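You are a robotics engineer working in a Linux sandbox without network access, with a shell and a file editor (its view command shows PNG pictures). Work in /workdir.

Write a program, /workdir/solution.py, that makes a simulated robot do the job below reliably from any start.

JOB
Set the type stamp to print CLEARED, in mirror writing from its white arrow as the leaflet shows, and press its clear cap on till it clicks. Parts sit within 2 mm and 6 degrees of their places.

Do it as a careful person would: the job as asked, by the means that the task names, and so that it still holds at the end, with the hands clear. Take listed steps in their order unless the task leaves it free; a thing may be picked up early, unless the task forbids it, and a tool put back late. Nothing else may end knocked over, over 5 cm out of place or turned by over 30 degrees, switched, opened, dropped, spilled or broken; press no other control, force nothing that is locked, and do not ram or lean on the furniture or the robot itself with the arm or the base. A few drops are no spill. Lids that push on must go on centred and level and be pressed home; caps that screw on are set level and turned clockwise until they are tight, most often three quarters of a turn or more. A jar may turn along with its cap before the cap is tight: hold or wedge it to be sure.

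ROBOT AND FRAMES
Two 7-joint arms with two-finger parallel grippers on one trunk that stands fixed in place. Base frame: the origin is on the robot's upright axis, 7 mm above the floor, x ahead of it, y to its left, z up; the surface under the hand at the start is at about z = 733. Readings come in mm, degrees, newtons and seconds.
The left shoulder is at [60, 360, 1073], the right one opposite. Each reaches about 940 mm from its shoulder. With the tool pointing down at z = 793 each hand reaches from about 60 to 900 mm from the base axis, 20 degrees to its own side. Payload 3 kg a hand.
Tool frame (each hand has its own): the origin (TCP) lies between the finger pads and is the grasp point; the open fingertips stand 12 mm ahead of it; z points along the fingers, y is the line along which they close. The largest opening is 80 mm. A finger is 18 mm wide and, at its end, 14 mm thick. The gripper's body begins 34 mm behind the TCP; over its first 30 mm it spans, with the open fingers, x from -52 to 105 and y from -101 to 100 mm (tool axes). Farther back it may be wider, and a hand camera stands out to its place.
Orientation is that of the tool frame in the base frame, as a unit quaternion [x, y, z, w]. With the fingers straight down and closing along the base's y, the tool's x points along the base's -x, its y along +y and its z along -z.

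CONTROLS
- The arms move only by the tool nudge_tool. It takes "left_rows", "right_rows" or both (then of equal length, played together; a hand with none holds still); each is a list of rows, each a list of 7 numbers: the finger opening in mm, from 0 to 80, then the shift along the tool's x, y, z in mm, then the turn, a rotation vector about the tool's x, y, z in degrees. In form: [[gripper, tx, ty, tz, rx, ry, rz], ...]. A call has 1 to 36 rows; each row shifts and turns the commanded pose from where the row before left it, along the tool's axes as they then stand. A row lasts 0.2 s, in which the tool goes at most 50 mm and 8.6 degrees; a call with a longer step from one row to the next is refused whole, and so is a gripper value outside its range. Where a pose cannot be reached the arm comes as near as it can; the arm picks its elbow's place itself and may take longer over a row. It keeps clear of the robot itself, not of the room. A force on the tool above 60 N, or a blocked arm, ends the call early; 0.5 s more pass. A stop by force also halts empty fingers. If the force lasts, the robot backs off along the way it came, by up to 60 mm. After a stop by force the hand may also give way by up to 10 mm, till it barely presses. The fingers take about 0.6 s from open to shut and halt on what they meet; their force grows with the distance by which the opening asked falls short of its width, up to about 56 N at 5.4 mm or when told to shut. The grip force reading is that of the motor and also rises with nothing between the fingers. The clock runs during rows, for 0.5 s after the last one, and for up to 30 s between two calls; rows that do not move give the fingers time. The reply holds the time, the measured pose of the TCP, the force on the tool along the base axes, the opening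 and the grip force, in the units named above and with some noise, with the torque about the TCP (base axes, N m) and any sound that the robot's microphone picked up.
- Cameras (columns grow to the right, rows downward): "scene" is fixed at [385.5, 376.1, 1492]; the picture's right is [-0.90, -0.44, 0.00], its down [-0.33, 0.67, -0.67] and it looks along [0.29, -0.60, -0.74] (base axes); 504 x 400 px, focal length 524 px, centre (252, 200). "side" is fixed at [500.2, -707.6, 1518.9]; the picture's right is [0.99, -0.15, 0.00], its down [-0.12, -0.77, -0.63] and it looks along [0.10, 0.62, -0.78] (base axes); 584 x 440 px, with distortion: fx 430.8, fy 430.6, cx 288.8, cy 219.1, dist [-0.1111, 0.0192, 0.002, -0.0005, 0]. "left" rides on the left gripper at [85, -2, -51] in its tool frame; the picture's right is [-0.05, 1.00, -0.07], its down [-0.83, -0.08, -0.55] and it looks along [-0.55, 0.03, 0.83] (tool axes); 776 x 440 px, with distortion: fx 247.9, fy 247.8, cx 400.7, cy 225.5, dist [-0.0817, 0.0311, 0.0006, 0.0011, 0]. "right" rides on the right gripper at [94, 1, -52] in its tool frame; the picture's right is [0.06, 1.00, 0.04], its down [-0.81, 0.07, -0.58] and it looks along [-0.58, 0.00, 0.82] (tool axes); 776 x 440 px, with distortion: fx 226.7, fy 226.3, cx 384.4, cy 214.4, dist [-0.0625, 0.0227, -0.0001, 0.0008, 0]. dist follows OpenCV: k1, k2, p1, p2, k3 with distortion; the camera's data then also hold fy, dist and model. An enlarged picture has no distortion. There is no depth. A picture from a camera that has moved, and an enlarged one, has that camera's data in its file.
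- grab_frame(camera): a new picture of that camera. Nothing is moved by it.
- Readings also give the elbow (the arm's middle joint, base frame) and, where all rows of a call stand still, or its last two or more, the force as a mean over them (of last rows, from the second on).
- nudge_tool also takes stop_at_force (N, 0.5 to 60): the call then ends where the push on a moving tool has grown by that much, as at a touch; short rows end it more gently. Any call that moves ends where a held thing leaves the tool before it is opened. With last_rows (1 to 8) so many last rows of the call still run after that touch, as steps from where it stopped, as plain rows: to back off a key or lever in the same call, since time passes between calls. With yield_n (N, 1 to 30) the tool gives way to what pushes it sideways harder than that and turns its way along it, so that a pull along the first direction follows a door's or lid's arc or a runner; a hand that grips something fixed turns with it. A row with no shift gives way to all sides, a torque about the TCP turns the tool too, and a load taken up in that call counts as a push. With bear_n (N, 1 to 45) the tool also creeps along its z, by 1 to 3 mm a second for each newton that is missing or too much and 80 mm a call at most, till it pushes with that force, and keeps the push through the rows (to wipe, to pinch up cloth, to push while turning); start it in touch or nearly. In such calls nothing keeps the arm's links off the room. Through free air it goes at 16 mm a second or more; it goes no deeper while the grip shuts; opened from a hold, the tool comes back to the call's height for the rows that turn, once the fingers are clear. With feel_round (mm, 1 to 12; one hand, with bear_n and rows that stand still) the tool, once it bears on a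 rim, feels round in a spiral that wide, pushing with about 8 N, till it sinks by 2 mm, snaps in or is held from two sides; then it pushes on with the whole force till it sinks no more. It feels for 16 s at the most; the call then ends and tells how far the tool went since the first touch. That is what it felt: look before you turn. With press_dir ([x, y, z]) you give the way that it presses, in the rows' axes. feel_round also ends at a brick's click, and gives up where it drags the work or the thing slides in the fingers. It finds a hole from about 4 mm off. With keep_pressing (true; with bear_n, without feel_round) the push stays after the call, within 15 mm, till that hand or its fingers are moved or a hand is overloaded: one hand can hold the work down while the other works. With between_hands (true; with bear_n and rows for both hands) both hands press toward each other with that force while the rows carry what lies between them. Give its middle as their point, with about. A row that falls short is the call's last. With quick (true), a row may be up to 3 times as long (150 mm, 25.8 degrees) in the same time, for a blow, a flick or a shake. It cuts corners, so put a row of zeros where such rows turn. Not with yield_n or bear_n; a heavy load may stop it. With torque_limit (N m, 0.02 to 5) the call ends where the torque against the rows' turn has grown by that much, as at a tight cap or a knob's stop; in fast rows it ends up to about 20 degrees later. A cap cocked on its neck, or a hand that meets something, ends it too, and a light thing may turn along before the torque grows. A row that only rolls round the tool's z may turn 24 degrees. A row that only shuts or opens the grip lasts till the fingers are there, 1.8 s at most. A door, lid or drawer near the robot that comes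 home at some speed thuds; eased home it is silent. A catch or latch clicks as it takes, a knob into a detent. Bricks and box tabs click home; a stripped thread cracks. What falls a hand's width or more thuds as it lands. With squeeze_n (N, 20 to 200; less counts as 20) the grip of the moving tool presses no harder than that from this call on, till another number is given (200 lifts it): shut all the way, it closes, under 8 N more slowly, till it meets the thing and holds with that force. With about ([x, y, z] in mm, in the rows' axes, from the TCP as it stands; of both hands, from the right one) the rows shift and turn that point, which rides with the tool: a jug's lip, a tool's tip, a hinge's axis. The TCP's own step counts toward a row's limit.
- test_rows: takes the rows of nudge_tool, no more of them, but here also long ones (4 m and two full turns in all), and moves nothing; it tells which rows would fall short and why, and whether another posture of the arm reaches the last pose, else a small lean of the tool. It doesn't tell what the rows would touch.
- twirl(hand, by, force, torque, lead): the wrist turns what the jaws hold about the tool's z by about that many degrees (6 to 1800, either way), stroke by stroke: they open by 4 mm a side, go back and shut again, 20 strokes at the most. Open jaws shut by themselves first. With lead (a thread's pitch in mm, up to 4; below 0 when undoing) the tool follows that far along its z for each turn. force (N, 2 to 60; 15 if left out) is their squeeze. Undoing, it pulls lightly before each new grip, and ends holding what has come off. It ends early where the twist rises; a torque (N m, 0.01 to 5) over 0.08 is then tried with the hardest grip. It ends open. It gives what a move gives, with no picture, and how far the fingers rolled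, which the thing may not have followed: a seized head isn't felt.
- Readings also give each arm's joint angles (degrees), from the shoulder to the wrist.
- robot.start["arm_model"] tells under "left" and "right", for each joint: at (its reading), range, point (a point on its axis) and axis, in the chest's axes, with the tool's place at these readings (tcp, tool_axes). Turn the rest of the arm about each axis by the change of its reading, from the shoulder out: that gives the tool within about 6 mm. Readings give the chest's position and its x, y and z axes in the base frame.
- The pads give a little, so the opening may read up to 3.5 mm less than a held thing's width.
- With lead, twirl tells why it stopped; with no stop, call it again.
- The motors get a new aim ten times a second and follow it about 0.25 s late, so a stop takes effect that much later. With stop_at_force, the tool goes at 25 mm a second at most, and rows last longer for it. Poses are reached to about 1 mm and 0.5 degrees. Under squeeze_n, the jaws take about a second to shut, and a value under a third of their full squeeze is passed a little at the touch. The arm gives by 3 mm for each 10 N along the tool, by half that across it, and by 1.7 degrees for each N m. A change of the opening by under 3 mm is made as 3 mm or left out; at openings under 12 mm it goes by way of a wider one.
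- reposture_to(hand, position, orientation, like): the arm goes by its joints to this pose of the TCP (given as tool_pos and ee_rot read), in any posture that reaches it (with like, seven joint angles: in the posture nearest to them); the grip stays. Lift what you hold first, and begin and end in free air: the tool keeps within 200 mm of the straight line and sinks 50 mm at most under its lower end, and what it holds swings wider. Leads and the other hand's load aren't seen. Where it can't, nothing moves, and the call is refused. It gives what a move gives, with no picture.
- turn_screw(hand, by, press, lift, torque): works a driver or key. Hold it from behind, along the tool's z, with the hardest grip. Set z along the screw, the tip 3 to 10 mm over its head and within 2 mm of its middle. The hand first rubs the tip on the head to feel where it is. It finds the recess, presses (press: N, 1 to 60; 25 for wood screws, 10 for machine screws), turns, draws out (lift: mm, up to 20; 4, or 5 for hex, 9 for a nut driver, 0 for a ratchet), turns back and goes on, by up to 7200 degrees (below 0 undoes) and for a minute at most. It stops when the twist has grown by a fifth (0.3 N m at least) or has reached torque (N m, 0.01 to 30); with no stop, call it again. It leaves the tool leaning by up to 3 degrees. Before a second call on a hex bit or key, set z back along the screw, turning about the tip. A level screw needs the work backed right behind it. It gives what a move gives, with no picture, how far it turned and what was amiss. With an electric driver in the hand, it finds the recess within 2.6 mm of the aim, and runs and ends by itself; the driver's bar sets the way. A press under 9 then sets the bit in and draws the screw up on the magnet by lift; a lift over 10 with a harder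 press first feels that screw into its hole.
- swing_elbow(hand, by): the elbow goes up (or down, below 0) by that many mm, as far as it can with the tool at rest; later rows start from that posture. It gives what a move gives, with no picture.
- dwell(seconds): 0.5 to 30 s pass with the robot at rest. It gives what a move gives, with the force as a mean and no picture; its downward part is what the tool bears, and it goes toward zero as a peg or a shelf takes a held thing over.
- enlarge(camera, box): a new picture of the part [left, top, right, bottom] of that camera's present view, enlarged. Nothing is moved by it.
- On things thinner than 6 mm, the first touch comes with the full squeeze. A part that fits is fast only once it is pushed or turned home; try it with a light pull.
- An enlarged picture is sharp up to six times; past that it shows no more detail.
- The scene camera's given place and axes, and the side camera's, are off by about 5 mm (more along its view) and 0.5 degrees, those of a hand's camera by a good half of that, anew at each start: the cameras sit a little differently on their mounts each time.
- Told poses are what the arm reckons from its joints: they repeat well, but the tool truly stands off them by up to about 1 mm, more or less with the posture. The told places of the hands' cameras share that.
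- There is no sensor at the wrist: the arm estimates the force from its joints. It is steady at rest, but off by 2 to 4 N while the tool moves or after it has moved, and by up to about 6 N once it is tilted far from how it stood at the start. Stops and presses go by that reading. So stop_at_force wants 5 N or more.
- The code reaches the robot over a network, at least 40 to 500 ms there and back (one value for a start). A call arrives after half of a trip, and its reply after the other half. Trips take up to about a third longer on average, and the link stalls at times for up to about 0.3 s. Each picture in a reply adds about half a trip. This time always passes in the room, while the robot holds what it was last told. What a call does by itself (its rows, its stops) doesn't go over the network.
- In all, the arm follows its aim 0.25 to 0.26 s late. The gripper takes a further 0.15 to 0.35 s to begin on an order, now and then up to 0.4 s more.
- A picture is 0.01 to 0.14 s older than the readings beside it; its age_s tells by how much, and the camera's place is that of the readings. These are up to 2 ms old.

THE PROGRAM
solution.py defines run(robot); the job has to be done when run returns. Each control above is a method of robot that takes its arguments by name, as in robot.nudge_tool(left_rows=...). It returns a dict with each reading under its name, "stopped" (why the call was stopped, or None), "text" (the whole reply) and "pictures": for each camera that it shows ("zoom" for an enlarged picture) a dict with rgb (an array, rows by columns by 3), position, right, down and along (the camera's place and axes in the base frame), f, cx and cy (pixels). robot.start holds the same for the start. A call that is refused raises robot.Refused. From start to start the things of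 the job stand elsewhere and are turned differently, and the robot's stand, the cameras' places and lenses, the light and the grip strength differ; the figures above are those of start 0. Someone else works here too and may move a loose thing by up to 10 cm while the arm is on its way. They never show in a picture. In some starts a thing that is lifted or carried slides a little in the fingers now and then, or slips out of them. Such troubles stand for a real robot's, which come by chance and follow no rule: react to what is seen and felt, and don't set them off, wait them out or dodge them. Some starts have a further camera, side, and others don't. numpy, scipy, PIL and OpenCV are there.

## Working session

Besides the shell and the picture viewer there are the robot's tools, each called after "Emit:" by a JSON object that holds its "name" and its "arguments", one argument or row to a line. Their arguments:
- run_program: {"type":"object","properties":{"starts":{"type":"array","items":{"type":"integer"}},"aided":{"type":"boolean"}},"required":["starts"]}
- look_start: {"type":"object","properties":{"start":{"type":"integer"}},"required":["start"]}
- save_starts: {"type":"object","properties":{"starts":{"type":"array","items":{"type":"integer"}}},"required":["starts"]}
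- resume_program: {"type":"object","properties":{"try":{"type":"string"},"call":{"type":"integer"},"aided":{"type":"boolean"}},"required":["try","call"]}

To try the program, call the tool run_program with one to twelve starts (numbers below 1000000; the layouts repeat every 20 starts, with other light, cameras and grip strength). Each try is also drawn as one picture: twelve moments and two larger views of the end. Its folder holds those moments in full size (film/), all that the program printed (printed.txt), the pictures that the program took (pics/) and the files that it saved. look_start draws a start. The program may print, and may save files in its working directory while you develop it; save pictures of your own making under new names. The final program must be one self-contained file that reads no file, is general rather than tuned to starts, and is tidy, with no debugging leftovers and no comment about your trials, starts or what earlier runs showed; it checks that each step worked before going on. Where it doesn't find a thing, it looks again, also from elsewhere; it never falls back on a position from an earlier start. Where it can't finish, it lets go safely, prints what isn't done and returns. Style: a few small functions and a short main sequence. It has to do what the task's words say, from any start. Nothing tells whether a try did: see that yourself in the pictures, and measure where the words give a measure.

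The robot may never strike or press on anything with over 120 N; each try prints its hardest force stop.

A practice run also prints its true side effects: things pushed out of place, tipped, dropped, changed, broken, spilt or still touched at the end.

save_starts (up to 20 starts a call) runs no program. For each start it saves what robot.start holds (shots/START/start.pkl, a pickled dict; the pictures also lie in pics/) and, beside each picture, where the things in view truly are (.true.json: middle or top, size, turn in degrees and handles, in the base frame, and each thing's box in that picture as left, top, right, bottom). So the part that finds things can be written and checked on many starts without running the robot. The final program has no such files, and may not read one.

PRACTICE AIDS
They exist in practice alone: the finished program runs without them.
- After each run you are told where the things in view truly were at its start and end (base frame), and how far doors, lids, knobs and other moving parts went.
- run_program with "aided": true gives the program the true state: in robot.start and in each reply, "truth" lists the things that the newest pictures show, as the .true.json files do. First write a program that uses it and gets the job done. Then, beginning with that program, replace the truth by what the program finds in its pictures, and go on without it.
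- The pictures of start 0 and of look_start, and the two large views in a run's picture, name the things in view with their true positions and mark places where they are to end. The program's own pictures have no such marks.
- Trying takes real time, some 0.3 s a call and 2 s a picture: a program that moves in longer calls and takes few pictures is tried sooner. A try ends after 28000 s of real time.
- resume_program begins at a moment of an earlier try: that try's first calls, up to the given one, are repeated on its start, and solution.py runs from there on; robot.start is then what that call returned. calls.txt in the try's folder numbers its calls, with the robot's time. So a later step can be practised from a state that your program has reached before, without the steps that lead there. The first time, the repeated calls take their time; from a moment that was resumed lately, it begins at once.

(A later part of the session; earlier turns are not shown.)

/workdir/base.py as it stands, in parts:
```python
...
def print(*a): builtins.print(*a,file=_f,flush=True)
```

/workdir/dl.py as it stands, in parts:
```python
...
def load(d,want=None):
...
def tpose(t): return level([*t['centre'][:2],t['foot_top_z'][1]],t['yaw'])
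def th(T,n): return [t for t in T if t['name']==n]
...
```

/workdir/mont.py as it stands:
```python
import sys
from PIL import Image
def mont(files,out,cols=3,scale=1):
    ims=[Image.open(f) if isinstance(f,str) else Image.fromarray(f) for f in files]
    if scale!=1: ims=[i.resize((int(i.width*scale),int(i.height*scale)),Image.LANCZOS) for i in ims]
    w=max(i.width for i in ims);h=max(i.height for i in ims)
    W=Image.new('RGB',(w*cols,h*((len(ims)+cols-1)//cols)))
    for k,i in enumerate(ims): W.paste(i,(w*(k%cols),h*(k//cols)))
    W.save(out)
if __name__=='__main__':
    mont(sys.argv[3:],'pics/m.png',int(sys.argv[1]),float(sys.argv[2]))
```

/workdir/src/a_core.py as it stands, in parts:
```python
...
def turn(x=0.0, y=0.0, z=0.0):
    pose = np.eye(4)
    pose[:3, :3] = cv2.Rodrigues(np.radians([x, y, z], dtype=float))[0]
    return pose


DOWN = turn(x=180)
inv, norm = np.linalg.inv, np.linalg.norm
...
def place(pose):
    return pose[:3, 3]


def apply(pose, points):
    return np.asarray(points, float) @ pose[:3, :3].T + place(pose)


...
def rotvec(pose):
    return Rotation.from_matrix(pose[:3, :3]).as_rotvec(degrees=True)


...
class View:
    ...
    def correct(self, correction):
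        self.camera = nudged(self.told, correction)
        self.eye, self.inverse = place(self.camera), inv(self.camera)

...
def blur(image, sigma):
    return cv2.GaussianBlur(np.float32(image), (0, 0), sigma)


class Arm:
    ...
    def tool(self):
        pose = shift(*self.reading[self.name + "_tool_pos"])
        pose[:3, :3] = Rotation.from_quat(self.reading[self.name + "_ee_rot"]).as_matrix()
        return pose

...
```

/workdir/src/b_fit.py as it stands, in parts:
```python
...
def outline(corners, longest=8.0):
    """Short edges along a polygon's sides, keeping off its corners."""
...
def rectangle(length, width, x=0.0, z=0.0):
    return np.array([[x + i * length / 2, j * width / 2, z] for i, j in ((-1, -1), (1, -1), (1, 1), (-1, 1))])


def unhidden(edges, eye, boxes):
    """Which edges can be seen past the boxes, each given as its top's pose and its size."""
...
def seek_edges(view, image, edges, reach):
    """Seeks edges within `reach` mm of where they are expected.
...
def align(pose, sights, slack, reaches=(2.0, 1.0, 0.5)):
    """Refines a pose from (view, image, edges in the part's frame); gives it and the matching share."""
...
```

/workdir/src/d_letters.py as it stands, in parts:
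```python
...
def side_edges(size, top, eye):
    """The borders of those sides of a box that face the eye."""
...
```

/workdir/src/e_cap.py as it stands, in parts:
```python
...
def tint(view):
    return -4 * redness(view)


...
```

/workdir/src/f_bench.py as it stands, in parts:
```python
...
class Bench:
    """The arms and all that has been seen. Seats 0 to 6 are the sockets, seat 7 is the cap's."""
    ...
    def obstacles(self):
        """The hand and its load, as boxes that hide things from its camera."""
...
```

View /workdir/pics/m.png

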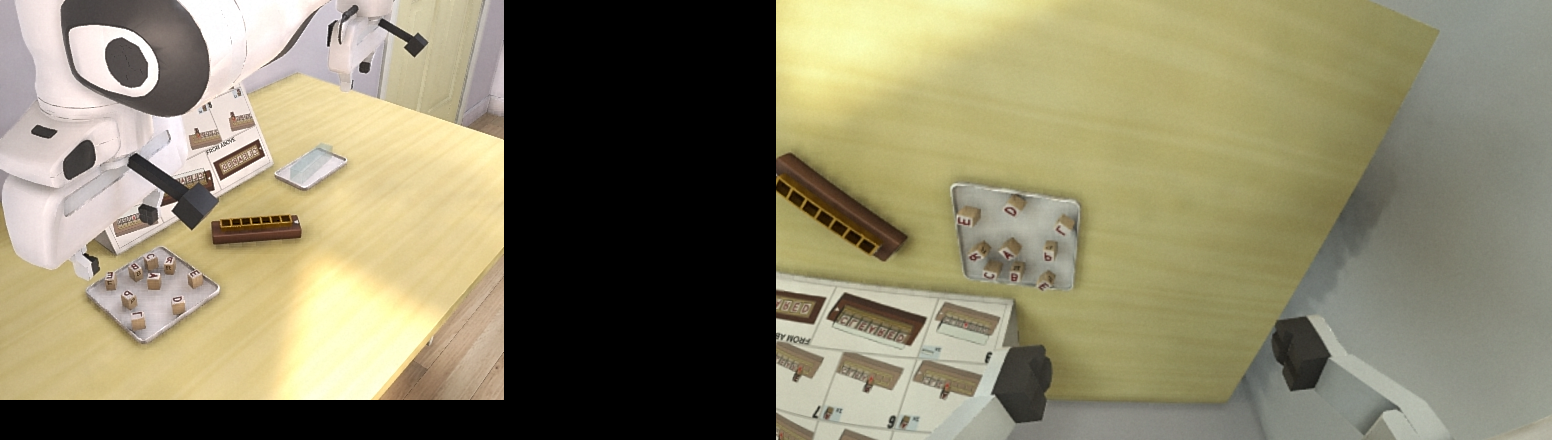

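```bash
cd /workdir && cut -c1-130 runs/009_start1/out.txt | grep -v holder | head -90; cat e7.py | head -60
```

```text
   search C [642.46 166.01 744.86] BPLCEA
 direct C left -1.0 call 35
   measure 0.80 1.00 [-0.13 -0.07  0.04] [ 0.    0.   -1.08] true [ 0.2 -0.3 -0.1] 0 t0
   measure 0.66 0.99 [ 0.06 -0.06 -0.  ] [ 0.   -0.    0.27] true [ 0.2 -0.2 -0.1] -0 t0
   grip 1 0.92 [ 0.1  -0.14  0.  ] [-0.04 -0.01  0.09] true [ 0.3  0.2 -0.1] -0 t0
   grip 0 0.86 [0.   0.01 0.21] [-0.02  0.53  0.06] true [0.1 0.4 0. ] 0 t1
   grip 0 0.84 [ 0.   -0.11 -0.08] [-0.02 -0.21  0.03] true [-0.   0.3 -0.2] -0 t0
  lowered 0 [ 0.22 -0.62 -0.09] [0.07 0.05 0.04] [0.5, -0.1, 1.9] stopped in row 15 (left hand): the force on the tool changed
  seated C 1.00 [ 0.01 -0.22 -0.16] true [0.1 0.1 0.5] -0 t0
   clutter [0.03 0.23 0.85 0.23 1.64 0.88 0.9  0.88 0.87 0.89]
 relay L right [444.62   5.14 764.1 ] -44.00000000000002
   measure 1.00 0.96 [ 0.06 -3.04 -3.96] [-0.    0.01  1.41] true [0.  2.8 3.9] -0 t0
   measure 0.80 0.94 [0.25 3.   4.  ] [ 0.    0.   -0.98] true [-0.2 -0.2 -0.1] 1 t0
   grip 1 0.89 [-0.09 -0.45 -0.  ] [-0.05 -0.01  0.15] true [ 0.4 -0.1 -0.1] 0 t0
   grip 0 0.89 [0.   0.24 0.28] [-0.06 -1.56  0.1 ] true [-0.1  0.4  0.7] 0 t0
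 direct L right -1.0 call 71
   measure 1.00 0.80 [-0.17 -0.08  0.02] [-0.    0.02 -3.97] true [ 0.   0.7 -0.1] -0 t0
   measure 0.99 0.57 [-0.15 -0.06  0.  ] [-0.   0.  -0.1] true [ 0.2  0.8 -0.1] 0 t0
   grip 1 1.00 [-0.33 -0.27  0.  ] [ 0.02  0.01 -0.06] true [-0.2  0.9 -0.1] -0 t0
   grip 0 0.95 [0.   0.32 0.13] [ 0.   -1.75 -0.02] true [0.1 0.7 0.9] -0 t0
   grip 0 1.00 [-0.   -0.01  0.52] [ 0.01 -1.25 -0.04] true [-0.3  0.5  0.6] -1 t1
  lowered 0 [ 0.3  -0.52  7.49] [-0.34 -0.02 -0.14] [0.0, 0.2, 1.6] stopped in row 7 (right hand): the force on the tool changed
   grip 1 0.84 [ 1.59 -0.08  0.  ] [ 0.01  0.   -0.05] true [ 0.9  0.2 -0.3] -0 t3
   grip 0 0.95 [0.   0.14 0.32] [ 0.   -2.28 -0.04] true [ 1.  -0.4 -0.2] -0 t3
  lowered 0 [ 0.65 -0.39  1.47] [0.32 0.05 0.07] [0.5, -0.1, 0.3] stopped in row 13 (right hand): the force on the tool change
  seated L 1.00 [-0.02 -0.05 -0.18] true [0.8 0.2 0.5] 0 t0
 direct E left 1.0 call 98
   measure 0.82 0.99 [-0.32  0.1   0.04] [ 0.    0.01 -1.22] true [ 0.8 -0.6 -0.1] 0 t0
   measure 0.62 0.96 [ 0.03 -0.02 -0.  ] [-0.   -0.    0.01] true [ 0.8 -0.5 -0.1] 0 t0
   grip 1 0.98 [-0.03  0.08  0.  ] [-0.04 -0.03  0.1 ] true [ 0.8 -0.3 -0.1] 0 t0
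   grip 0 0.98 [-0.   -0.13 -0.3 ] [-0.01 -1.73  0.03] true [ 0.2 -0.1 -0.5] -0 t0
   grip 0 0.95 [ 0.   -0.21  0.69] [ 0.03  3.12 -0.12] true [1.  0.1 0.3] -0 t1
  lowered 0 [-0.64 -0.1  -0.39] [ 0.24 -0.33 -0.28] [0.8, -2.1, 1.5] stopped in row 14 (left hand): the force on the tool changed
  seated E 1.00 [ 0.02 -0.11 -0.07] true [ 0.1 -0.2  0.5] 0 t0
 direct A left -1.0 call 118
   measure 0.74 0.98 [ 0.12 -0.1   0.04] [-0.   -0.   -0.37] true [ 0.3 -0.1 -0.1] -1 t0
   measure 0.60 0.96 [-0.07 -0.1   0.  ] [-0.    0.   -0.15] true [ 0.3  0.  -0.1] -0 t0
   grip 1 0.75 [0.08 0.03 0.  ] [-0.03  0.    0.09] true [ 0.4  0.1 -0.1] 0 t0
   grip 0 0.76 [ 0.   -0.2  -0.15] [ 0.01  0.42 -0.04] true [ 1.   0.1 -0.1] -0 t0
   grip 0 0.76 [ 0.   -0.06  0.02] [ 0.   -0.05 -0.02] true [ 0.8  0.4 -0.1] -0 t1
  lowered 0 [ 0.31 -0.63  7.67] [-0.08 -0.09  0.07] [0.4, -2.7, 1.2] stopped in row 7 (left hand): the force on the tool changed 
   grip 1 0.73 [1.77 0.06 0.  ] [ 0.    0.02 -0.02] true [ 2.5  0.1 -1.2] -0 t0
   grip 0 0.84 [ 0.   -0.25 -0.19] [-0.    0.56 -0.01] true [ 1.8  0.1 -0.3] -0 t0
  lowered 0 [ 0.66 -0.89  1.38] [0.33 0.03 0.05] [-0.6, 0.4, 2.5] stopped in row 12 (left hand): the force on the tool changed
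  seated A 0.97 [ 0.07 -0.24 -0.25] true [ 0.6 -0.2  0.5] -0 t0
   search R [604.24 148.78 744.86] BPRE
 direct R left -1.0 call 151
   measure 0.88 1.00 [0.13 0.06 0.04] [-0.01  0.01  1.9 ] true [-0.1  0.3 -0.1] 0 t0
   measure 0.55 0.94 [-0.25 -0.04  0.  ] [ 0.   -0.    0.45] true [ 0.2  0.3 -0.1] -0 t0
   grip 1 0.88 [ 0.15 -0.02  0.  ] [ 0.   -0.01  0.02] true [ 1.1  0.4 -0.1] -0 t0
   grip 0 0.93 [0.   0.11 0.18] [-0.01  0.44  0.04] true [ 0.8 -0.3  0.4] -0 t1
   grip 0 0.85 [-0.   -0.38 -0.42] [-0.01 -1.02  0.04] true [ 0.8  0.1 -0.4] -0 t0
  lowered 0 [0.57 0.64 0.46] [-0.08 -0.28  0.09] [0.6, -2.5, 2.6] stopped in row 14 (left hand): the force on the tool changed
  seated R 1.00 [0.   0.14 0.22] true [ 1.  -0.1  0.5] 0 t0
 direct E right -1.0 call 170
   measure 0.94 1.00 [-0.16  0.06  0.04] [ 0.  -0.  -1.3] true [ 0.7 -0.5 -0.1] 0 t0
   measure 0.72 0.98 [-0.08 -0.02  0.  ] [ 0.   -0.   -0.09] true [ 0.8 -0.5 -0.1] 0 t0
   grip 1 1.00 [ 0.01  0.17 -0.  ] [-0.05 -0.03  0.15] true [ 1.   0.2 -0.1] 1 t0
   grip 0 0.98 [ 0.   -0.19  0.14] [-0.   -3.13 -0.  ] true [0.5 0.  0.6] -0 t0
   grip 0 1.00 [ 0.   -0.03  0.1 ] [ 0.   -0.45 -0.  ] true [0.1 0.  0.4] -0 t3
  lowered 0 [ 0.02 -0.2   8.14] [ 0.14 -0.07 -0.09] [-0.7, -1.1, 0.1] stopped in row 8 (right hand): the force on the tool changed
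   grip 1 0.86 [ 0.82  0.18 -0.  ] [-0.01  0.    0.01] true [ 0.8  0.3 -0.2] 0 t3
   grip 0 0.93 [ 0.   -0.16  0.33] [ 0.   -1.9  -0.05] true [0.8 0.1 0.6] 0 t3
  lowered 0 [ 0.74 -0.42  1.43] [0.25 0.03 0.03] [-0.5, 0.4, 0.8] stopped in row 11 (right hand): the force on the tool change
  seated E 1.00 [-0.04  0.1  -0.22] true [0.7 0.6 0.5] 0 t0
   search D [556.42 197.85 744.86] PDB
 direct D left -1.0 call 204
   measure 0.88 0.97 [ 0.1  -0.02  0.04] [-0.    0.    1.38] true [ 0.5  0.4 -0.1] -0 t0
   measure 0.62 0.95 [ 0.11  0.05 -0.  ] [0.   0.   0.35] true [ 0.4  0.3 -0.1] -1 t0
   grip 1 0.89 [-0.09  0.01  0.  ] [ 0.04 -0.01 -0.11] true [ 0.3  0.3 -0.1] 0 t0
   grip 0 0.88 [ 0.   -0.24  1.45] [ 0.04 -0.42 -0.14] true [0.8 0.6 0.1] 1 t0
   grip 0 0.84 [-0.   -0.14  0.22] [-0.01 -0.11  0.03] true [ 0.3 -0.   0.8] 0 t1
  lowered 0 [-0.56 -0.48  0.05] [ 0.04 -0.08 -0.16] [-0.3, -0.2, 1.9] stopped in row 14 (left hand): the force on the tool changed
  seated D 1.00 [-0.01 -0.15 -0.15] true [-0.1  0.   0.5] -1 t0
   cap 0.86 0.88 [ 615.77 -180.53  771.48] [-0.09  0.36 87.14]
   search cap [ 582.95 -210.24  744.86] cap
 direct cap right -1.0 call 230
   measure 0.80 1.00 [-0.91 -0.3   0.04] [-0.01 -1.15  0.17] true [0.5 0.1 0.5] -0 t0
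   measure 0.95 0.95 [-0.04  0.08  0.01] [ 0.03 -0.16  0.1 ] true [ 0.5 -0.   0.5] -0 t0
   grip 1 1.00 [ 0.61  0.29 -0.08] [ 0.01  0.54 -0.09] true [ 1.1 -0.7  0.4] -0 t0
   grip 0 1.00 [ 0.28 -0.17 -0.02] [ 0.01 -0.03 -0.18] true [ 1.5 -0.4  1.3] -0 t1
   grip 0 0.92 [-0.18  0.33 -0.24] [-0.01 -0.27 -0.13] true [ 0.9 -0.6  0.5] -0 t1
  lowered 0 [0.91 0.24 1.45] [ 0.2  -0.38  0.3 ] [-1.0, -1.3, 0.9] stopped in row 13 (right hand): the force on the tool change
  seated cap 0.89 [-0.1   0.26  1.79] true [1.6 0.2 1.3] 0 t0
touch [ -0.22  -0.73 -13.48] t: 360.1
left_tool_pos: [380.5, 430.1, 1020.5]
left_ee_rot: [0.001, 1.0, 0.0, -0.001]
left_ft_force: [0.8, -1.2, 0.6]
left_torque: [0.04, 0.2, -0.17]
left_opening: 23.7
def run(robot):
    L,R=Arm(robot,'left'),Arm(robot,'right');L.park();A=R;A.jaws=20
    for p,yaw in (([640,-190,850],128),([690,20,880],200)):
        for gain,step in ((0,1.2),(1,1.2),(.6,1.2),(1,0),(1,3)):
            G=level(p,yaw)@DOWN
            A.go(shift(-40,60,45)@G@turn(z=20),shift(z=45)@G);A.go(shift(z=12)@G,stride=3,stop_at_force=7)
            off=np.zeros(3);E=[]
            for k in range(12):
                e=place(A.tool)-place(shift(z=12-k*step)@G);E.append([*e,yaw_of(inv(G)@A.tool)]);off[:2]-=gain*e[:2]
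                A.play([shift(*off)@shift(z=12-(k+1)*step)@G])
            log(p,gain,step,'off',off,'\n',np.round(E,1).T)
```

```bash
cd /workdir && grep -A40 "direct cap" runs/009_start0/out.txt | grep -v holder | cut -c1-120 | head -24; cat > t10.py <<'E'
exec(open('/workdir/dl.py').read())
ims=[]
for d in ('009_start0','009_start1'):
    V=load(d,lambda t,n:'put_cap_on' in t and 'check_grip' in t)
    print([v.n for v in V])
    for v in V[:3]:
        t=np.clip(blur(tint(v),1.0)*0.8+190,0,255).astype(np.uint8)
        ims.append(np.hstack([v.rgb.astype(np.uint8)[:,230:560],np.dstack([t]*3)[:,230:560]]))
Image.fromarray(np.vstack([np.hstack(ims[:3]),np.hstack(ims[3:])])).save('pics/m.png')
E
python3 t10.py
```

```text
 direct cap right -1.0 call 270
   measure 0.89 0.98 [-0.26  0.15 -0.02] [-0.05 -0.85 -0.  ] true [ 0.2 -0.6  0.3] -180 t0
   measure 0.97 0.97 [ 0.08 -0.   -0.24] [-0.14  0.    0.05] true [ 0.1 -0.6  0.6] 180 t0
   grip 1 0.90 [ 1.31  0.17 -0.33] [ 0.08 -0.4   0.2 ] true [ 1.4 -1.2  0.2] -180 t0
   grip 0 0.91 [ 0.54  0.06 -0.61] [ 0.02 -0.82  0.2 ] true [1.2 1.2 1.1] -180 t1
   grip 0 0.91 [ 0.57 -0.15  0.59] [ 0.03  2.   -0.05] true [1.5 0.2 1.9] -180 t2
  lowered 0 [-0.06  0.21  8.79] [0.17 0.42 0.1 ] [-0.4, 0.7, 0.9] stopped in row 4 (right hand): the force on the tool c
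   grip 1 0.79 [-0.06  0.    0.04] [ 0.03  0.32 -0.06] true [2.2 1.  0.9] -180 t0
   grip 0 0.82 [ 0.23 -0.05  0.13] [0.   0.05 0.08] true [3.1 0.6 1.9] 180 t1
  lowered 0 [-0.14  0.08  8.46] [-0.32  0.44  0.41] [-1.9, -0.1, 1.3] stopped in row 7 (right hand): the force on the to
   grip 1 0.85 [-0.17  0.52  0.09] [ 0.02  0.03 -0.08] true [ 2.1 -0.2  0.9] -180 t0
   grip 0 0.81 [-0.13 -0.48 -0.34] [ 0.06 -0.02  0.03] true [2.2 1.1 1.7] -179 t1
  lowered 0 [-0.24 -0.48  8.51] [-0.04  0.49  0.27] [-2.2, -1.2, -0.8] stopped in row 6 (right hand): the force on the t
   grip 1 0.92 [0.46 0.24 0.22] [0.04 0.49 0.06] true [2.2 0.6 1.1] -180 t0
   grip 0 0.81 [-0.58 -0.21  0.12] [-0.01 -0.26 -0.2 ] true [2.4 1.1 2. ] -179 t1
  lowered 0.8 [1.22 0.12 8.39] [-0.02  0.36  0.08] [-1.0, -0.3, -0.9] stopped in row 7 (right hand): the force on the to
   grip 1 0.79 [-0.04  0.22 -0.06] [ 0.01 -0.11  0.17] true [1.6 0.3 0.7] -179 t0
   grip 0 0.85 [ 0.37 -0.2   0.43] [ 0.05  0.37 -0.07] true [2.5 0.5 1.9] -179 t0
  lowered -0.8 [-0.66  0.11  8.56] [-0.18  0.31  0.07] [-0.4, -1.0, -0.2] stopped in row 6 (right hand): the force on th
   grip 1 0.87 [ 0.06  0.32 -0.21] [ 0.07  0.04 -0.02] true [ 2.2 -0.1  1.6] -180 t0
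   grip 0 0.86 [-0.29 -0.23  0.16] [ 0.   -0.48  0.02] true [2.4 0.2 2.1] -180 t1
  lowered 1.6 [0.94 0.67 8.21] [-0.09  0.07 -0.12] [-1.4, -0.2, 0.4] stopped in row 7 (right hand): the force on the too
   grip 1 0.85 [0.44 0.03 0.11] [0.05 0.72 0.08] true [3.  0.5 1. ] 180 t0
   grip 0 0.76 [-0.5  -0.02 -0.32] [-0.   -0.52 -0.19] true [2.1 0.3 1.7] 180 t1
[277, 280, 284, 287, 292, 295, 300, 303, 308, 311, 316, 319, 324, 327, 332, 335, 352, 355, 359, 362, 367, 370, 375, 378, 383, 386, 391, 394, 399, 402, 407]
[237, 240, 244]
```

View /workdir/pics/m.png

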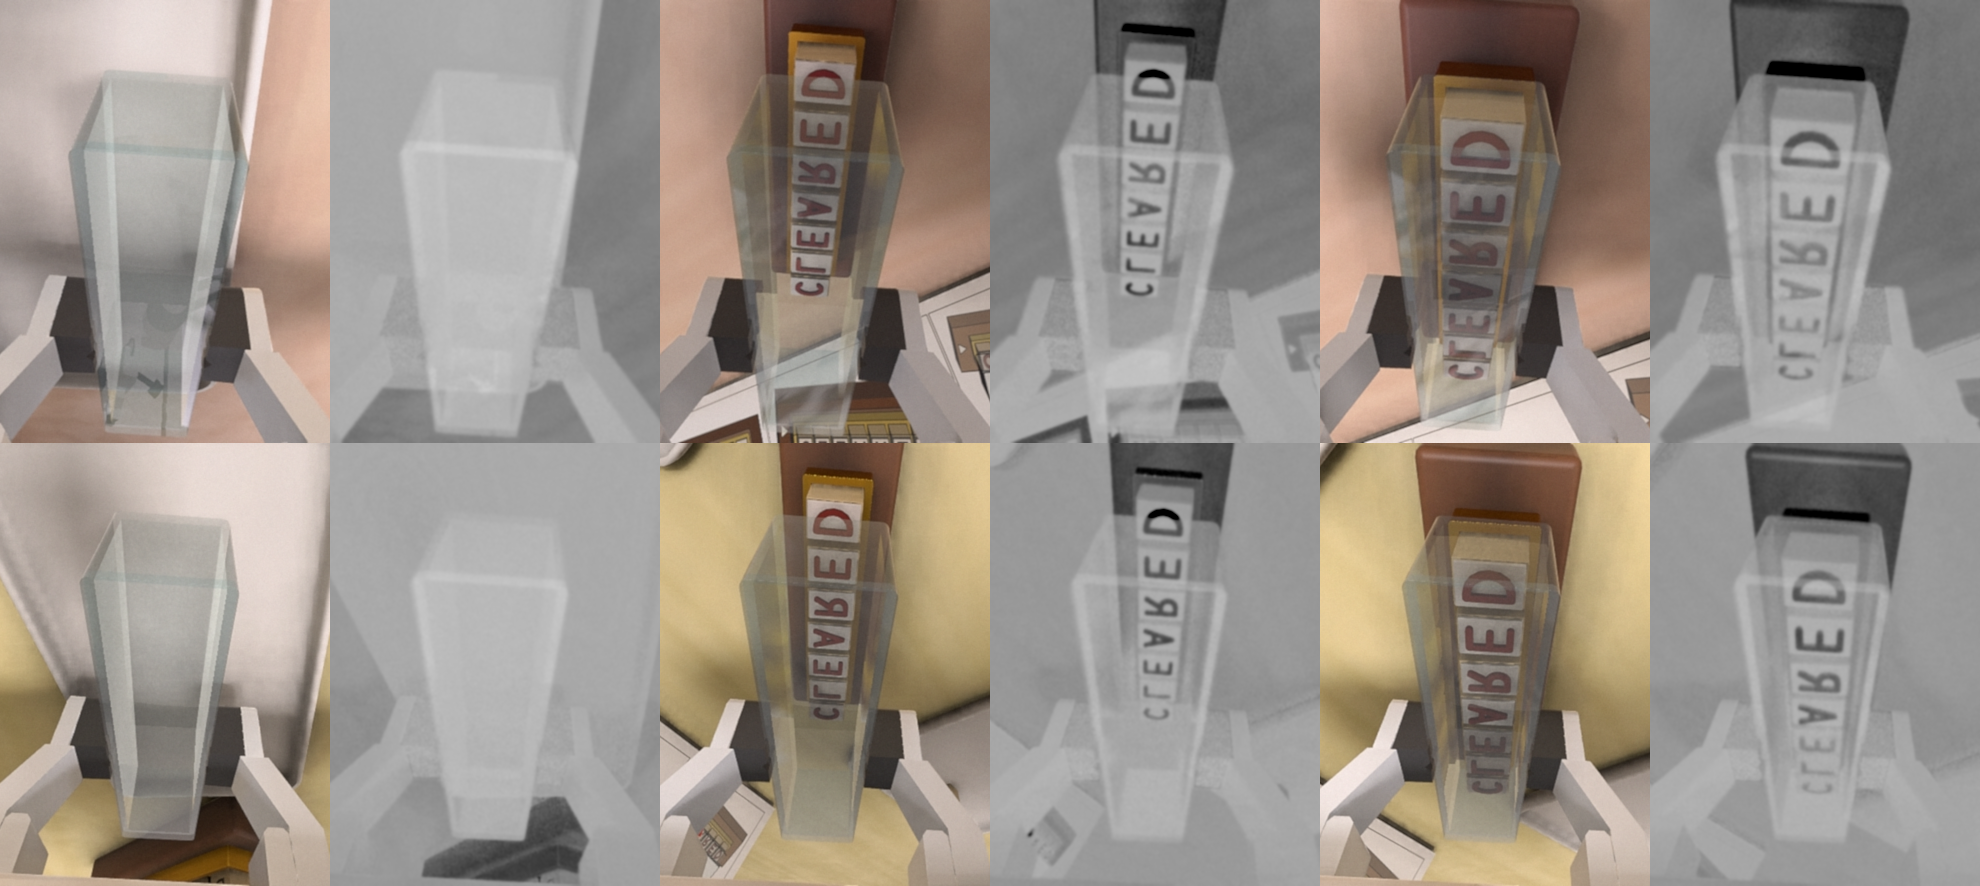

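```bash
cd /workdir && cat > t11.py <<'E'
exec(open('/workdir/dl.py').read())
import sys
cal=pickle.load(open('cal.pkl','rb'))
LID=float(sys.argv[1]);CAP=np.array([float(x) for x in sys.argv[2:5]])
def classes(view,pose,scale):
    eye=apply(inv(pose),view.eye)/scale
    top=outline(rectangle(*CAP[:2])[::-1],6.0)
    facing=np.cross(top[:,1]-top[:,0],eye-top[:,0])[:,2]>0
    top[facing,:,2]=-LID
    end=abs(top[:,0,0]-top[:,1,0])<.01
    S=side_edges(CAP,LID,eye);vert=abs(S[:,0,2]-S[:,1,2])>.1;send=abs(S[:,0,0]-S[:,1,0])<.01
    return {k:e*scale for k,e in dict(tfe=top[facing&end],tfl=top[facing&~end],tbe=top[~facing&end],tbl=top[~facing&~end],be=S[~vert&send],bl=S[~vert&~send],v=S[vert]).items()}
R={}
for s in range(12):
    V=load(f'008_start{s}',lambda t,n:t in('cap','capA','capgrip'))
    corr,holder,scale=cal[(s,'right')]
    for v in V: v.correct(corr)
    pose=tpose(th(V[-2].truth,'stamp cap')[0]);pose[2,3]=holder[2,3]-29*scale+4+CAP[2]*scale
    p,share=align(pose,[(v,tint(v),np.concatenate(list(classes(v,pose,scale).values()))) for v in V[:-1]],[3,3,1,.3,.3,2],(3,1.5,.7))
    g,sh2=align(p,[(v,tint(v),np.concatenate(list(classes(v,pose,scale).values()))) for v in V[-1:]],[3,3,0,0,0,2],(3,1.5,.7))
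    o={}
    for v in V:
        q=g if v is V[-1] else p
        for k,e in classes(v,q,scale).items():
            if len(e):
                m,n=seek_edges(v,tint(v),apply(q,e),1.0);r=m(apply(q,e))
                R.setdefault((k,v is V[-1]),[]).append((np.median(r) if len(r) else np.nan,len(r)/max(n,1)))
    print(s,len(V),'%.2f'%share,place(inv(pose)@p),'grip %.2f'%sh2,place(inv(V[-1].tool)@g)-place(inv(V[-1].tool)@p))
for k in sorted(R):
    a=np.array(R[k]);print(k,len(a),'%.2f +- %.2f found %.2f'%(np.nanmedian(a[:,0]),np.nanstd(a[:,0]),a[:,1].mean()))
E
python3 t11.py 0 126.4 28.8 28.4; python3 t11.py 1.8 126.8 29 28.4
```

```text
0 6 0.70 [-0.   -0.81 -0.38] grip 0.77 [-0.22  0.14 -0.  ]
1 6 0.63 [-1.15  0.13 -0.57] grip 0.73 [-0.82 -0.49 -0.01]
2 6 0.81 [ 0.13  0.23 -0.1 ] grip 0.82 [ 0.3  -0.85 -0.01]
3 6 0.58 [-0.38 -1.44 -0.45] grip 0.79 [0.27 0.5  0.  ]
4 6 0.58 [ 1.02  0.84 -1.2 ] grip 1.00 [-0.31  0.83 -0.01]
5 6 0.62 [ 0.07 -0.15 -0.78] grip 0.93 [ 0.25 -0.3  -0.  ]
6 6 0.55 [ 0.24  0.34 -0.13] grip 0.94 [ 0.19  0.68 -0.01]
7 6 0.60 [ 0.58  0.73 -0.44] grip 0.21 [ 0.32 -0.18  0.  ]
8 6 0.58 [ 1.39  1.74 -0.86] grip 0.70 [0.5  0.07 0.  ]
9 6 0.55 [-0.36 -0.43 -1.2 ] grip 0.79 [-0.22  1.19 -0.03]
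10 6 0.71 [ 0.01  0.21 -0.29] grip 0.80 [0.11 0.   0.  ]
11 6 0.71 [-0.57 -0.21 -0.72] grip 0.91 [-0.42 -0.41 -0.01]
('be', False) 19 -0.05 +- 0.24 found 0.88
('be', True) 8 0.11 +- 0.10 found 0.94
('bl', False) 16 -0.29 +- 0.36 found 0.85
('tbe', False) 60 0.08 +- 0.40 found 0.99
('tbe', True) 12 0.36 +- 0.35 found 0.98
('tbl', False) 60 -0.02 +- 0.16 found 0.98
('tbl', True) 12 -0.02 +- 0.05 found 0.92
('tfe', False) 27 0.13 +- 0.33 found 0.99
('tfe', True) 12 0.03 +- 0.10 found 0.98
('tfl', False) 35 0.06 +- 0.23 found 1.00
('v', False) 35 -0.48 +- 0.33 found 0.75
('v', True) 8 -0.35 +- 0.19 found 0.76
0 6 0.52 [ 0.22 -0.58 -0.46] grip 0.71 [-0.67 -0.11 -0.  ]
1 6 0.52 [-0.98  0.03 -0.72] grip 0.76 [-1.17 -0.48  0.  ]
2 6 0.62 [-0.08  0.31 -0.4 ] grip 0.74 [-0.1  -0.77 -0.01]
3 6 0.50 [-0.23 -1.6  -0.29] grip 0.76 [0.23 0.66 0.  ]
4 6 0.49 [ 0.75  0.66 -1.07] grip 0.89 [-0.53  0.65  0.  ]
5 6 0.61 [-0.08 -0.05 -0.92] grip 0.96 [-0.09 -0.23  0.  ]
6 6 0.52 [-0.15  0.1   0.18] grip 0.91 [0.18 0.44 0.  ]
7 6 0.52 [ 0.37  0.6  -0.68] grip 0.22 [0.06 1.39 0.01]
8 6 0.54 [ 0.93  1.92 -1.35] grip 0.74 [ 0.7   0.29 -0.01]
9 6 0.49 [ 0.11 -0.07 -1.19] grip 0.77 [-0.25  0.83 -0.  ]
10 6 0.55 [ 0.22  0.4  -0.3 ] grip 0.68 [ 0.07 -0.08 -0.  ]
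11 6 0.60 [-0.3  -0.32 -0.9 ] grip 0.91 [-0.7  -0.32 -0.  ]
('be', False) 20 -0.04 +- 0.27 found 0.89
('be', True) 8 0.26 +- 0.18 found 0.93
('bl', False) 17 -0.34 +- 0.29 found 0.81
('tbe', False) 60 0.00 +- 0.42 found 0.97
('tbe', True) 12 -0.03 +- 0.40 found 0.98
('tbl', False) 60 -0.12 +- 0.18 found 0.98
('tbl', True) 12 -0.10 +- 0.04 found 0.92
('tfe', False) 27 -0.07 +- 0.32 found 1.00
('tfe', True) 12 -0.05 +- 0.18 found 0.98
('tfl', False) 35 -0.21 +- 0.25 found 1.00
('v', False) 37 -0.53 +- 0.36 found 0.73
('v', True) 8 -0.38 +- 0.22 found 0.75
```

```bash
cd /workdir && cat > t12.py <<'E'
exec(open('/workdir/dl.py').read())
import sys,types
cal=pickle.load(open('cal.pkl','rb'))
def cap_sights2(view,pose,scale,hiding=()):
    eye=apply(inv(pose),view.eye)/scale
    rim=outline(rectangle(*CAP[:2],z=-CAP[2]),4.0)
    rim=rim[(rim[:,:,0]*np.sign(eye[0])>CAP[0]/2-.1).all(1)&(abs(eye[0])>CAP[0]/2+10)]
    edges=np.concatenate([outline(rectangle(*CAP[:2])[::-1],6.0),rim])*scale
    return [(view,tint(view),edges[unhidden(apply(pose,edges),view.eye,hiding)])]
for d,s in (('009_start0',0),('009_start1',1)):
  V=load(d,lambda t,n:'put_cap_on' in t and 'check_grip' in t)[:9]
  corr,holder,scale=cal[(s,'right')]
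  for v in V: v.correct(corr)
  p0=tpose(th(V[0].truth,'stamp cap')[0]);p0[2,3]=holder[2,3]-29*scale+4+CAP[2]*scale
  for f in (cap_sights,cap_sights2):
    grip=inv(V[0].tool)@p0
    for i,v in enumerate(V):
        b=types.SimpleNamespace(arm=types.SimpleNamespace(tool=v.tool,opening=v.opening),load=None)
        hid=Bench.obstacles(b);pose=v.tool@grip;fr=v.tool.copy();fr[:3,3]=place(pose);own=inv(fr)@pose
        fr,share=align(fr,[(a,im,apply(own,e)) for a,im,e in f(v,pose,scale,hid)],[3,.5,2 if i else .2,.2,3 if i else .5,1],(3,1.5,.7))
        grip=inv(v.tool)@fr@own
        print(d,f.__name__,v.n,'%.2f'%share,apply(grip,[0,0,-CAP[2]*scale]),rotvec(grip@DOWN@turn(z=180 if grip[0,0]<0 else 0)))
E
python3 t12.py; python3 - <<'E'
exec(open('/workdir/dl.py').read())
ims=[]
for s in (7,8,3):
    V=load(f'008_start{s}',lambda t,n:t in('capgrip','caplift'))
    ims+= [v.rgb.astype(np.uint8)[:,230:560] for v in V]
Image.fromarray(np.hstack(ims)).save('/workdir/pics/m.png')
E
```

```text
009_start0 cap_sights 277 0.91 [ 2.09 -0.09 24.35] [-0.34  0.4  -0.02]
009_start0 cap_sights 280 0.91 [ 1.35 -0.04 23.91] [-0.31 -1.03  0.23]
009_start0 cap_sights 284 0.90 [ 2.94 -0.22 24.52] [-0.28  1.03  0.18]
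009_start0 cap_sights 287 0.79 [ 2.95 -0.23 24.79] [-0.24  1.29  0.12]
009_start0 cap_sights 292 0.82 [ 3.22 -0.26 24.96] [-0.23  1.37  0.18]
009_start0 cap_sights 295 0.79 [ 3.03  0.24 24.95] [-0.21  1.36  0.1 ]
009_start0 cap_sights 300 0.79 [ 2.95 -0.28 24.57] [-0.14  1.37  0.15]
009_start0 cap_sights 303 0.85 [ 3.42 -0.1  24.89] [-0.05  1.78  0.23]
009_start0 cap_sights 308 0.80 [ 2.92 -0.29 24.88] [-0.05  1.6  -0.  ]
009_start0 cap_sights2 277 0.73 [ 2.09 -0.09 24.35] [-0.34  0.4  -0.02]
009_start0 cap_sights2 280 0.76 [ 1.59 -0.04 23.9 ] [-0.31 -0.89  0.21]
009_start0 cap_sights2 284 0.82 [ 4.59 -0.19 24.42] [-0.3   1.01  0.15]
009_start0 cap_sights2 287 0.79 [ 5.04 -0.26 24.64] [-0.24  1.22  0.14]
009_start0 cap_sights2 292 0.69 [ 6.29 -0.26 24.65] [-0.23  1.17  0.15]
009_start0 cap_sights2 295 0.79 [ 4.81  0.22 24.71] [-0.2   1.25  0.11]
009_start0 cap_sights2 300 0.78 [ 5.74 -0.19 24.41] [-0.22  1.08  0.1 ]
009_start0 cap_sights2 303 0.85 [ 5.23 -0.06 24.56] [-0.16  1.53  0.23]
009_start0 cap_sights2 308 0.79 [ 6.74 -0.34 24.43] [-0.1   1.08  0.07]
009_start1 cap_sights 237 1.00 [ 0.67 -0.08 23.86] [ 0.41  0.31 -0.15]
009_start1 cap_sights 240 0.96 [ 1.24 -0.26 24.45] [ 0.41  0.83 -0.32]
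009_start1 cap_sights 244 0.92 [ 0.67  0.03 24.  ] [ 0.38  0.25 -0.38]
009_start1 cap_sights2 237 0.74 [ 0.67 -0.08 23.86] [ 0.41  0.31 -0.15]
009_start1 cap_sights2 240 0.84 [ 2.02 -0.37 24.99] [ 0.41  1.74 -0.18]
009_start1 cap_sights2 244 0.75 [ 3.43 -0.46 25.55] [0.45 3.39 0.56]
```

View /workdir/pics/m.png

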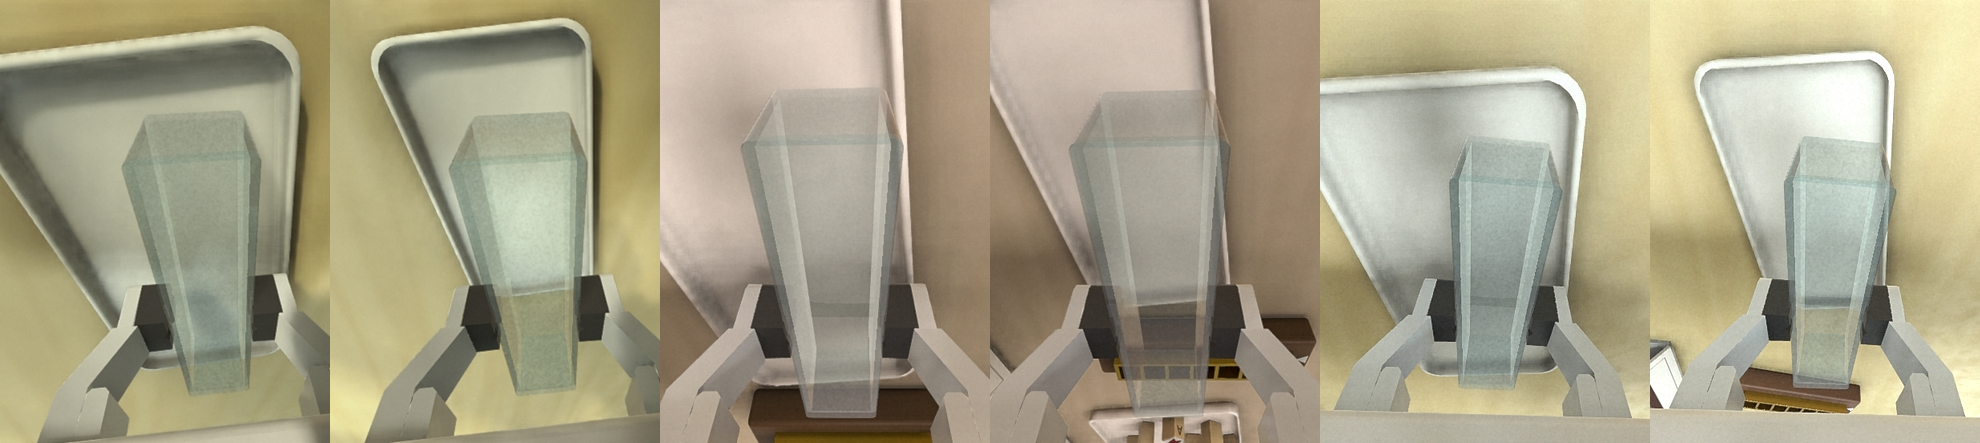

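```bash
cd /workdir && sed -i 's/rim=outline(rectangle(\*CAP\[:2\],z=-CAP\[2\]),4.0)/rim=outline(rectangle(*CAP[:2],z=-CAP[2])[::-1],3.0)/; s/for f in (cap_sights,cap_sights2)/for f in (cap_sights2,)/; s/^import sys,types/import sys,types;CAP[0]=126.8/' t12.py && python3 t12.py; grep -A400 "direct cap" runs/009_start0/out.txt | grep -E "lowered|SETB|measure" | cut -c1-70
```

```text
009_start0 cap_sights2 277 0.84 [ 0.69 -0.09 24.36] [-0.35  0.35 -0.01]
009_start0 cap_sights2 280 0.91 [ 0.96 -0.06 23.91] [-0.31 -1.13  0.24]
009_start0 cap_sights2 284 0.82 [ 1.23 -0.18 24.44] [-0.27  0.78  0.15]
009_start0 cap_sights2 287 0.94 [ 1.34 -0.26 24.58] [-0.26  0.94  0.16]
009_start0 cap_sights2 292 0.79 [ 2.59 -0.28 24.84] [-0.22  0.98  0.21]
009_start0 cap_sights2 295 0.84 [ 1.09  0.22 24.83] [-0.17  0.87  0.15]
009_start0 cap_sights2 300 0.84 [ 2.04 -0.27 24.56] [-0.13  0.87  0.18]
009_start0 cap_sights2 303 0.83 [ 1.41 -0.06 24.56] [-0.13  1.12  0.26]
009_start0 cap_sights2 308 0.85 [ 3.26 -0.27 24.76] [-0.1   1.69 -0.  ]
009_start1 cap_sights2 237 1.00 [ 0.1  -0.11 23.75] [ 0.44 -0.04 -0.12]
009_start1 cap_sights2 240 0.91 [ 0.27 -0.4  23.74] [ 0.43 -0.2  -0.11]
009_start1 cap_sights2 244 1.00 [ 0.26 -0.15 23.6 ] [ 0.41 -0.17 -0.15]
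   measure 0.89 0.98 [-0.26  0.15 -0.02] [-0.05 -0.85 -0.  ] true [ 0.
   measure 0.97 0.97 [ 0.08 -0.   -0.24] [-0.14  0.    0.05] true [ 0.
  lowered 0 [-0.06  0.21  8.79] [0.17 0.42 0.1 ] [-0.4, 0.7, 0.9] stop
  lowered 0 [-0.14  0.08  8.46] [-0.32  0.44  0.41] [-1.9, -0.1, 1.3] 
  lowered 0 [-0.24 -0.48  8.51] [-0.04  0.49  0.27] [-2.2, -1.2, -0.8]
  lowered 0.8 [1.22 0.12 8.39] [-0.02  0.36  0.08] [-1.0, -0.3, -0.9] 
  lowered -0.8 [-0.66  0.11  8.56] [-0.18  0.31  0.07] [-0.4, -1.0, -0
  lowered 1.6 [0.94 0.67 8.21] [-0.09  0.07 -0.12] [-1.4, -0.2, 0.4] s
  lowered -1.6 [-1.99  0.13  7.44] [0.11 0.02 0.16] [-0.4, -1.1, -0.8]
SETBACK putting the cap on: it does not go into its seat call 336
   measure 1.00 0.78 [ 1.73 -0.95 -0.66] [ 0.05 -0.76  0.17] true [0.3
   measure 0.81 0.84 [-0.94  0.18  0.77] [ 0.13  0.02 -0.02] true [1.2
  lowered 0 [0.2  0.83 9.03] [-0.12  0.18 -0.17] [-2.0, -1.5, 0.3] sto
  lowered 0 [0.37 0.12 9.03] [ 0.01 -0.08 -0.2 ] [0.1, 0.0, -0.4] stop
  lowered 0 [ 0.35 -0.15  8.41] [-0.22  0.24  0.1 ] [-0.6, 0.4, -1.6] 
  lowered 0.8 [1.55 0.   8.17] [-0.15  0.23  0.15] [-0.7, -0.1, 0.1] s
  lowered -0.8 [-0.95  0.12  8.71] [-0.03  0.17 -0.  ] [-0.9, -0.9, 0.
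  lowered 1.6 [1.9  0.01 8.56] [-0.43  0.19 -0.03] [-0.6, -0.4, 0.8] s
  lowered -1.6 [-1.72 -0.16  1.14] [ 0.01 -0.1  -0.07] [-1.4, -0.4, -3
```

```bash
cd /workdir && python3 - <<'E'
exec(open('/workdir/dl.py').read())
v=load('009_start1',lambda t,n:'free_spots' in t)[0]
fs=[v.file]+[f for s in range(20) for f in glob.glob(f'shots/{s}/pics/000_side.png')]
print([f.split('/')[1] for f in fs])
ims=[np.array(Image.open(f).convert('RGB').resize((400,300))) for f in fs]
ims+=[ims[0]*0]*(-len(ims)%4)
Image.fromarray(np.vstack([np.hstack(ims[i:i+4]) for i in range(0,len(ims),4)])).save('pics/m.png')
E
```

```text
['workdir', '0', '1', '2', '3', '4', '5', '6', '7', '8', '9', '10', '11', '12', '13', '14', '15', '16', '17', '18', '19']
```

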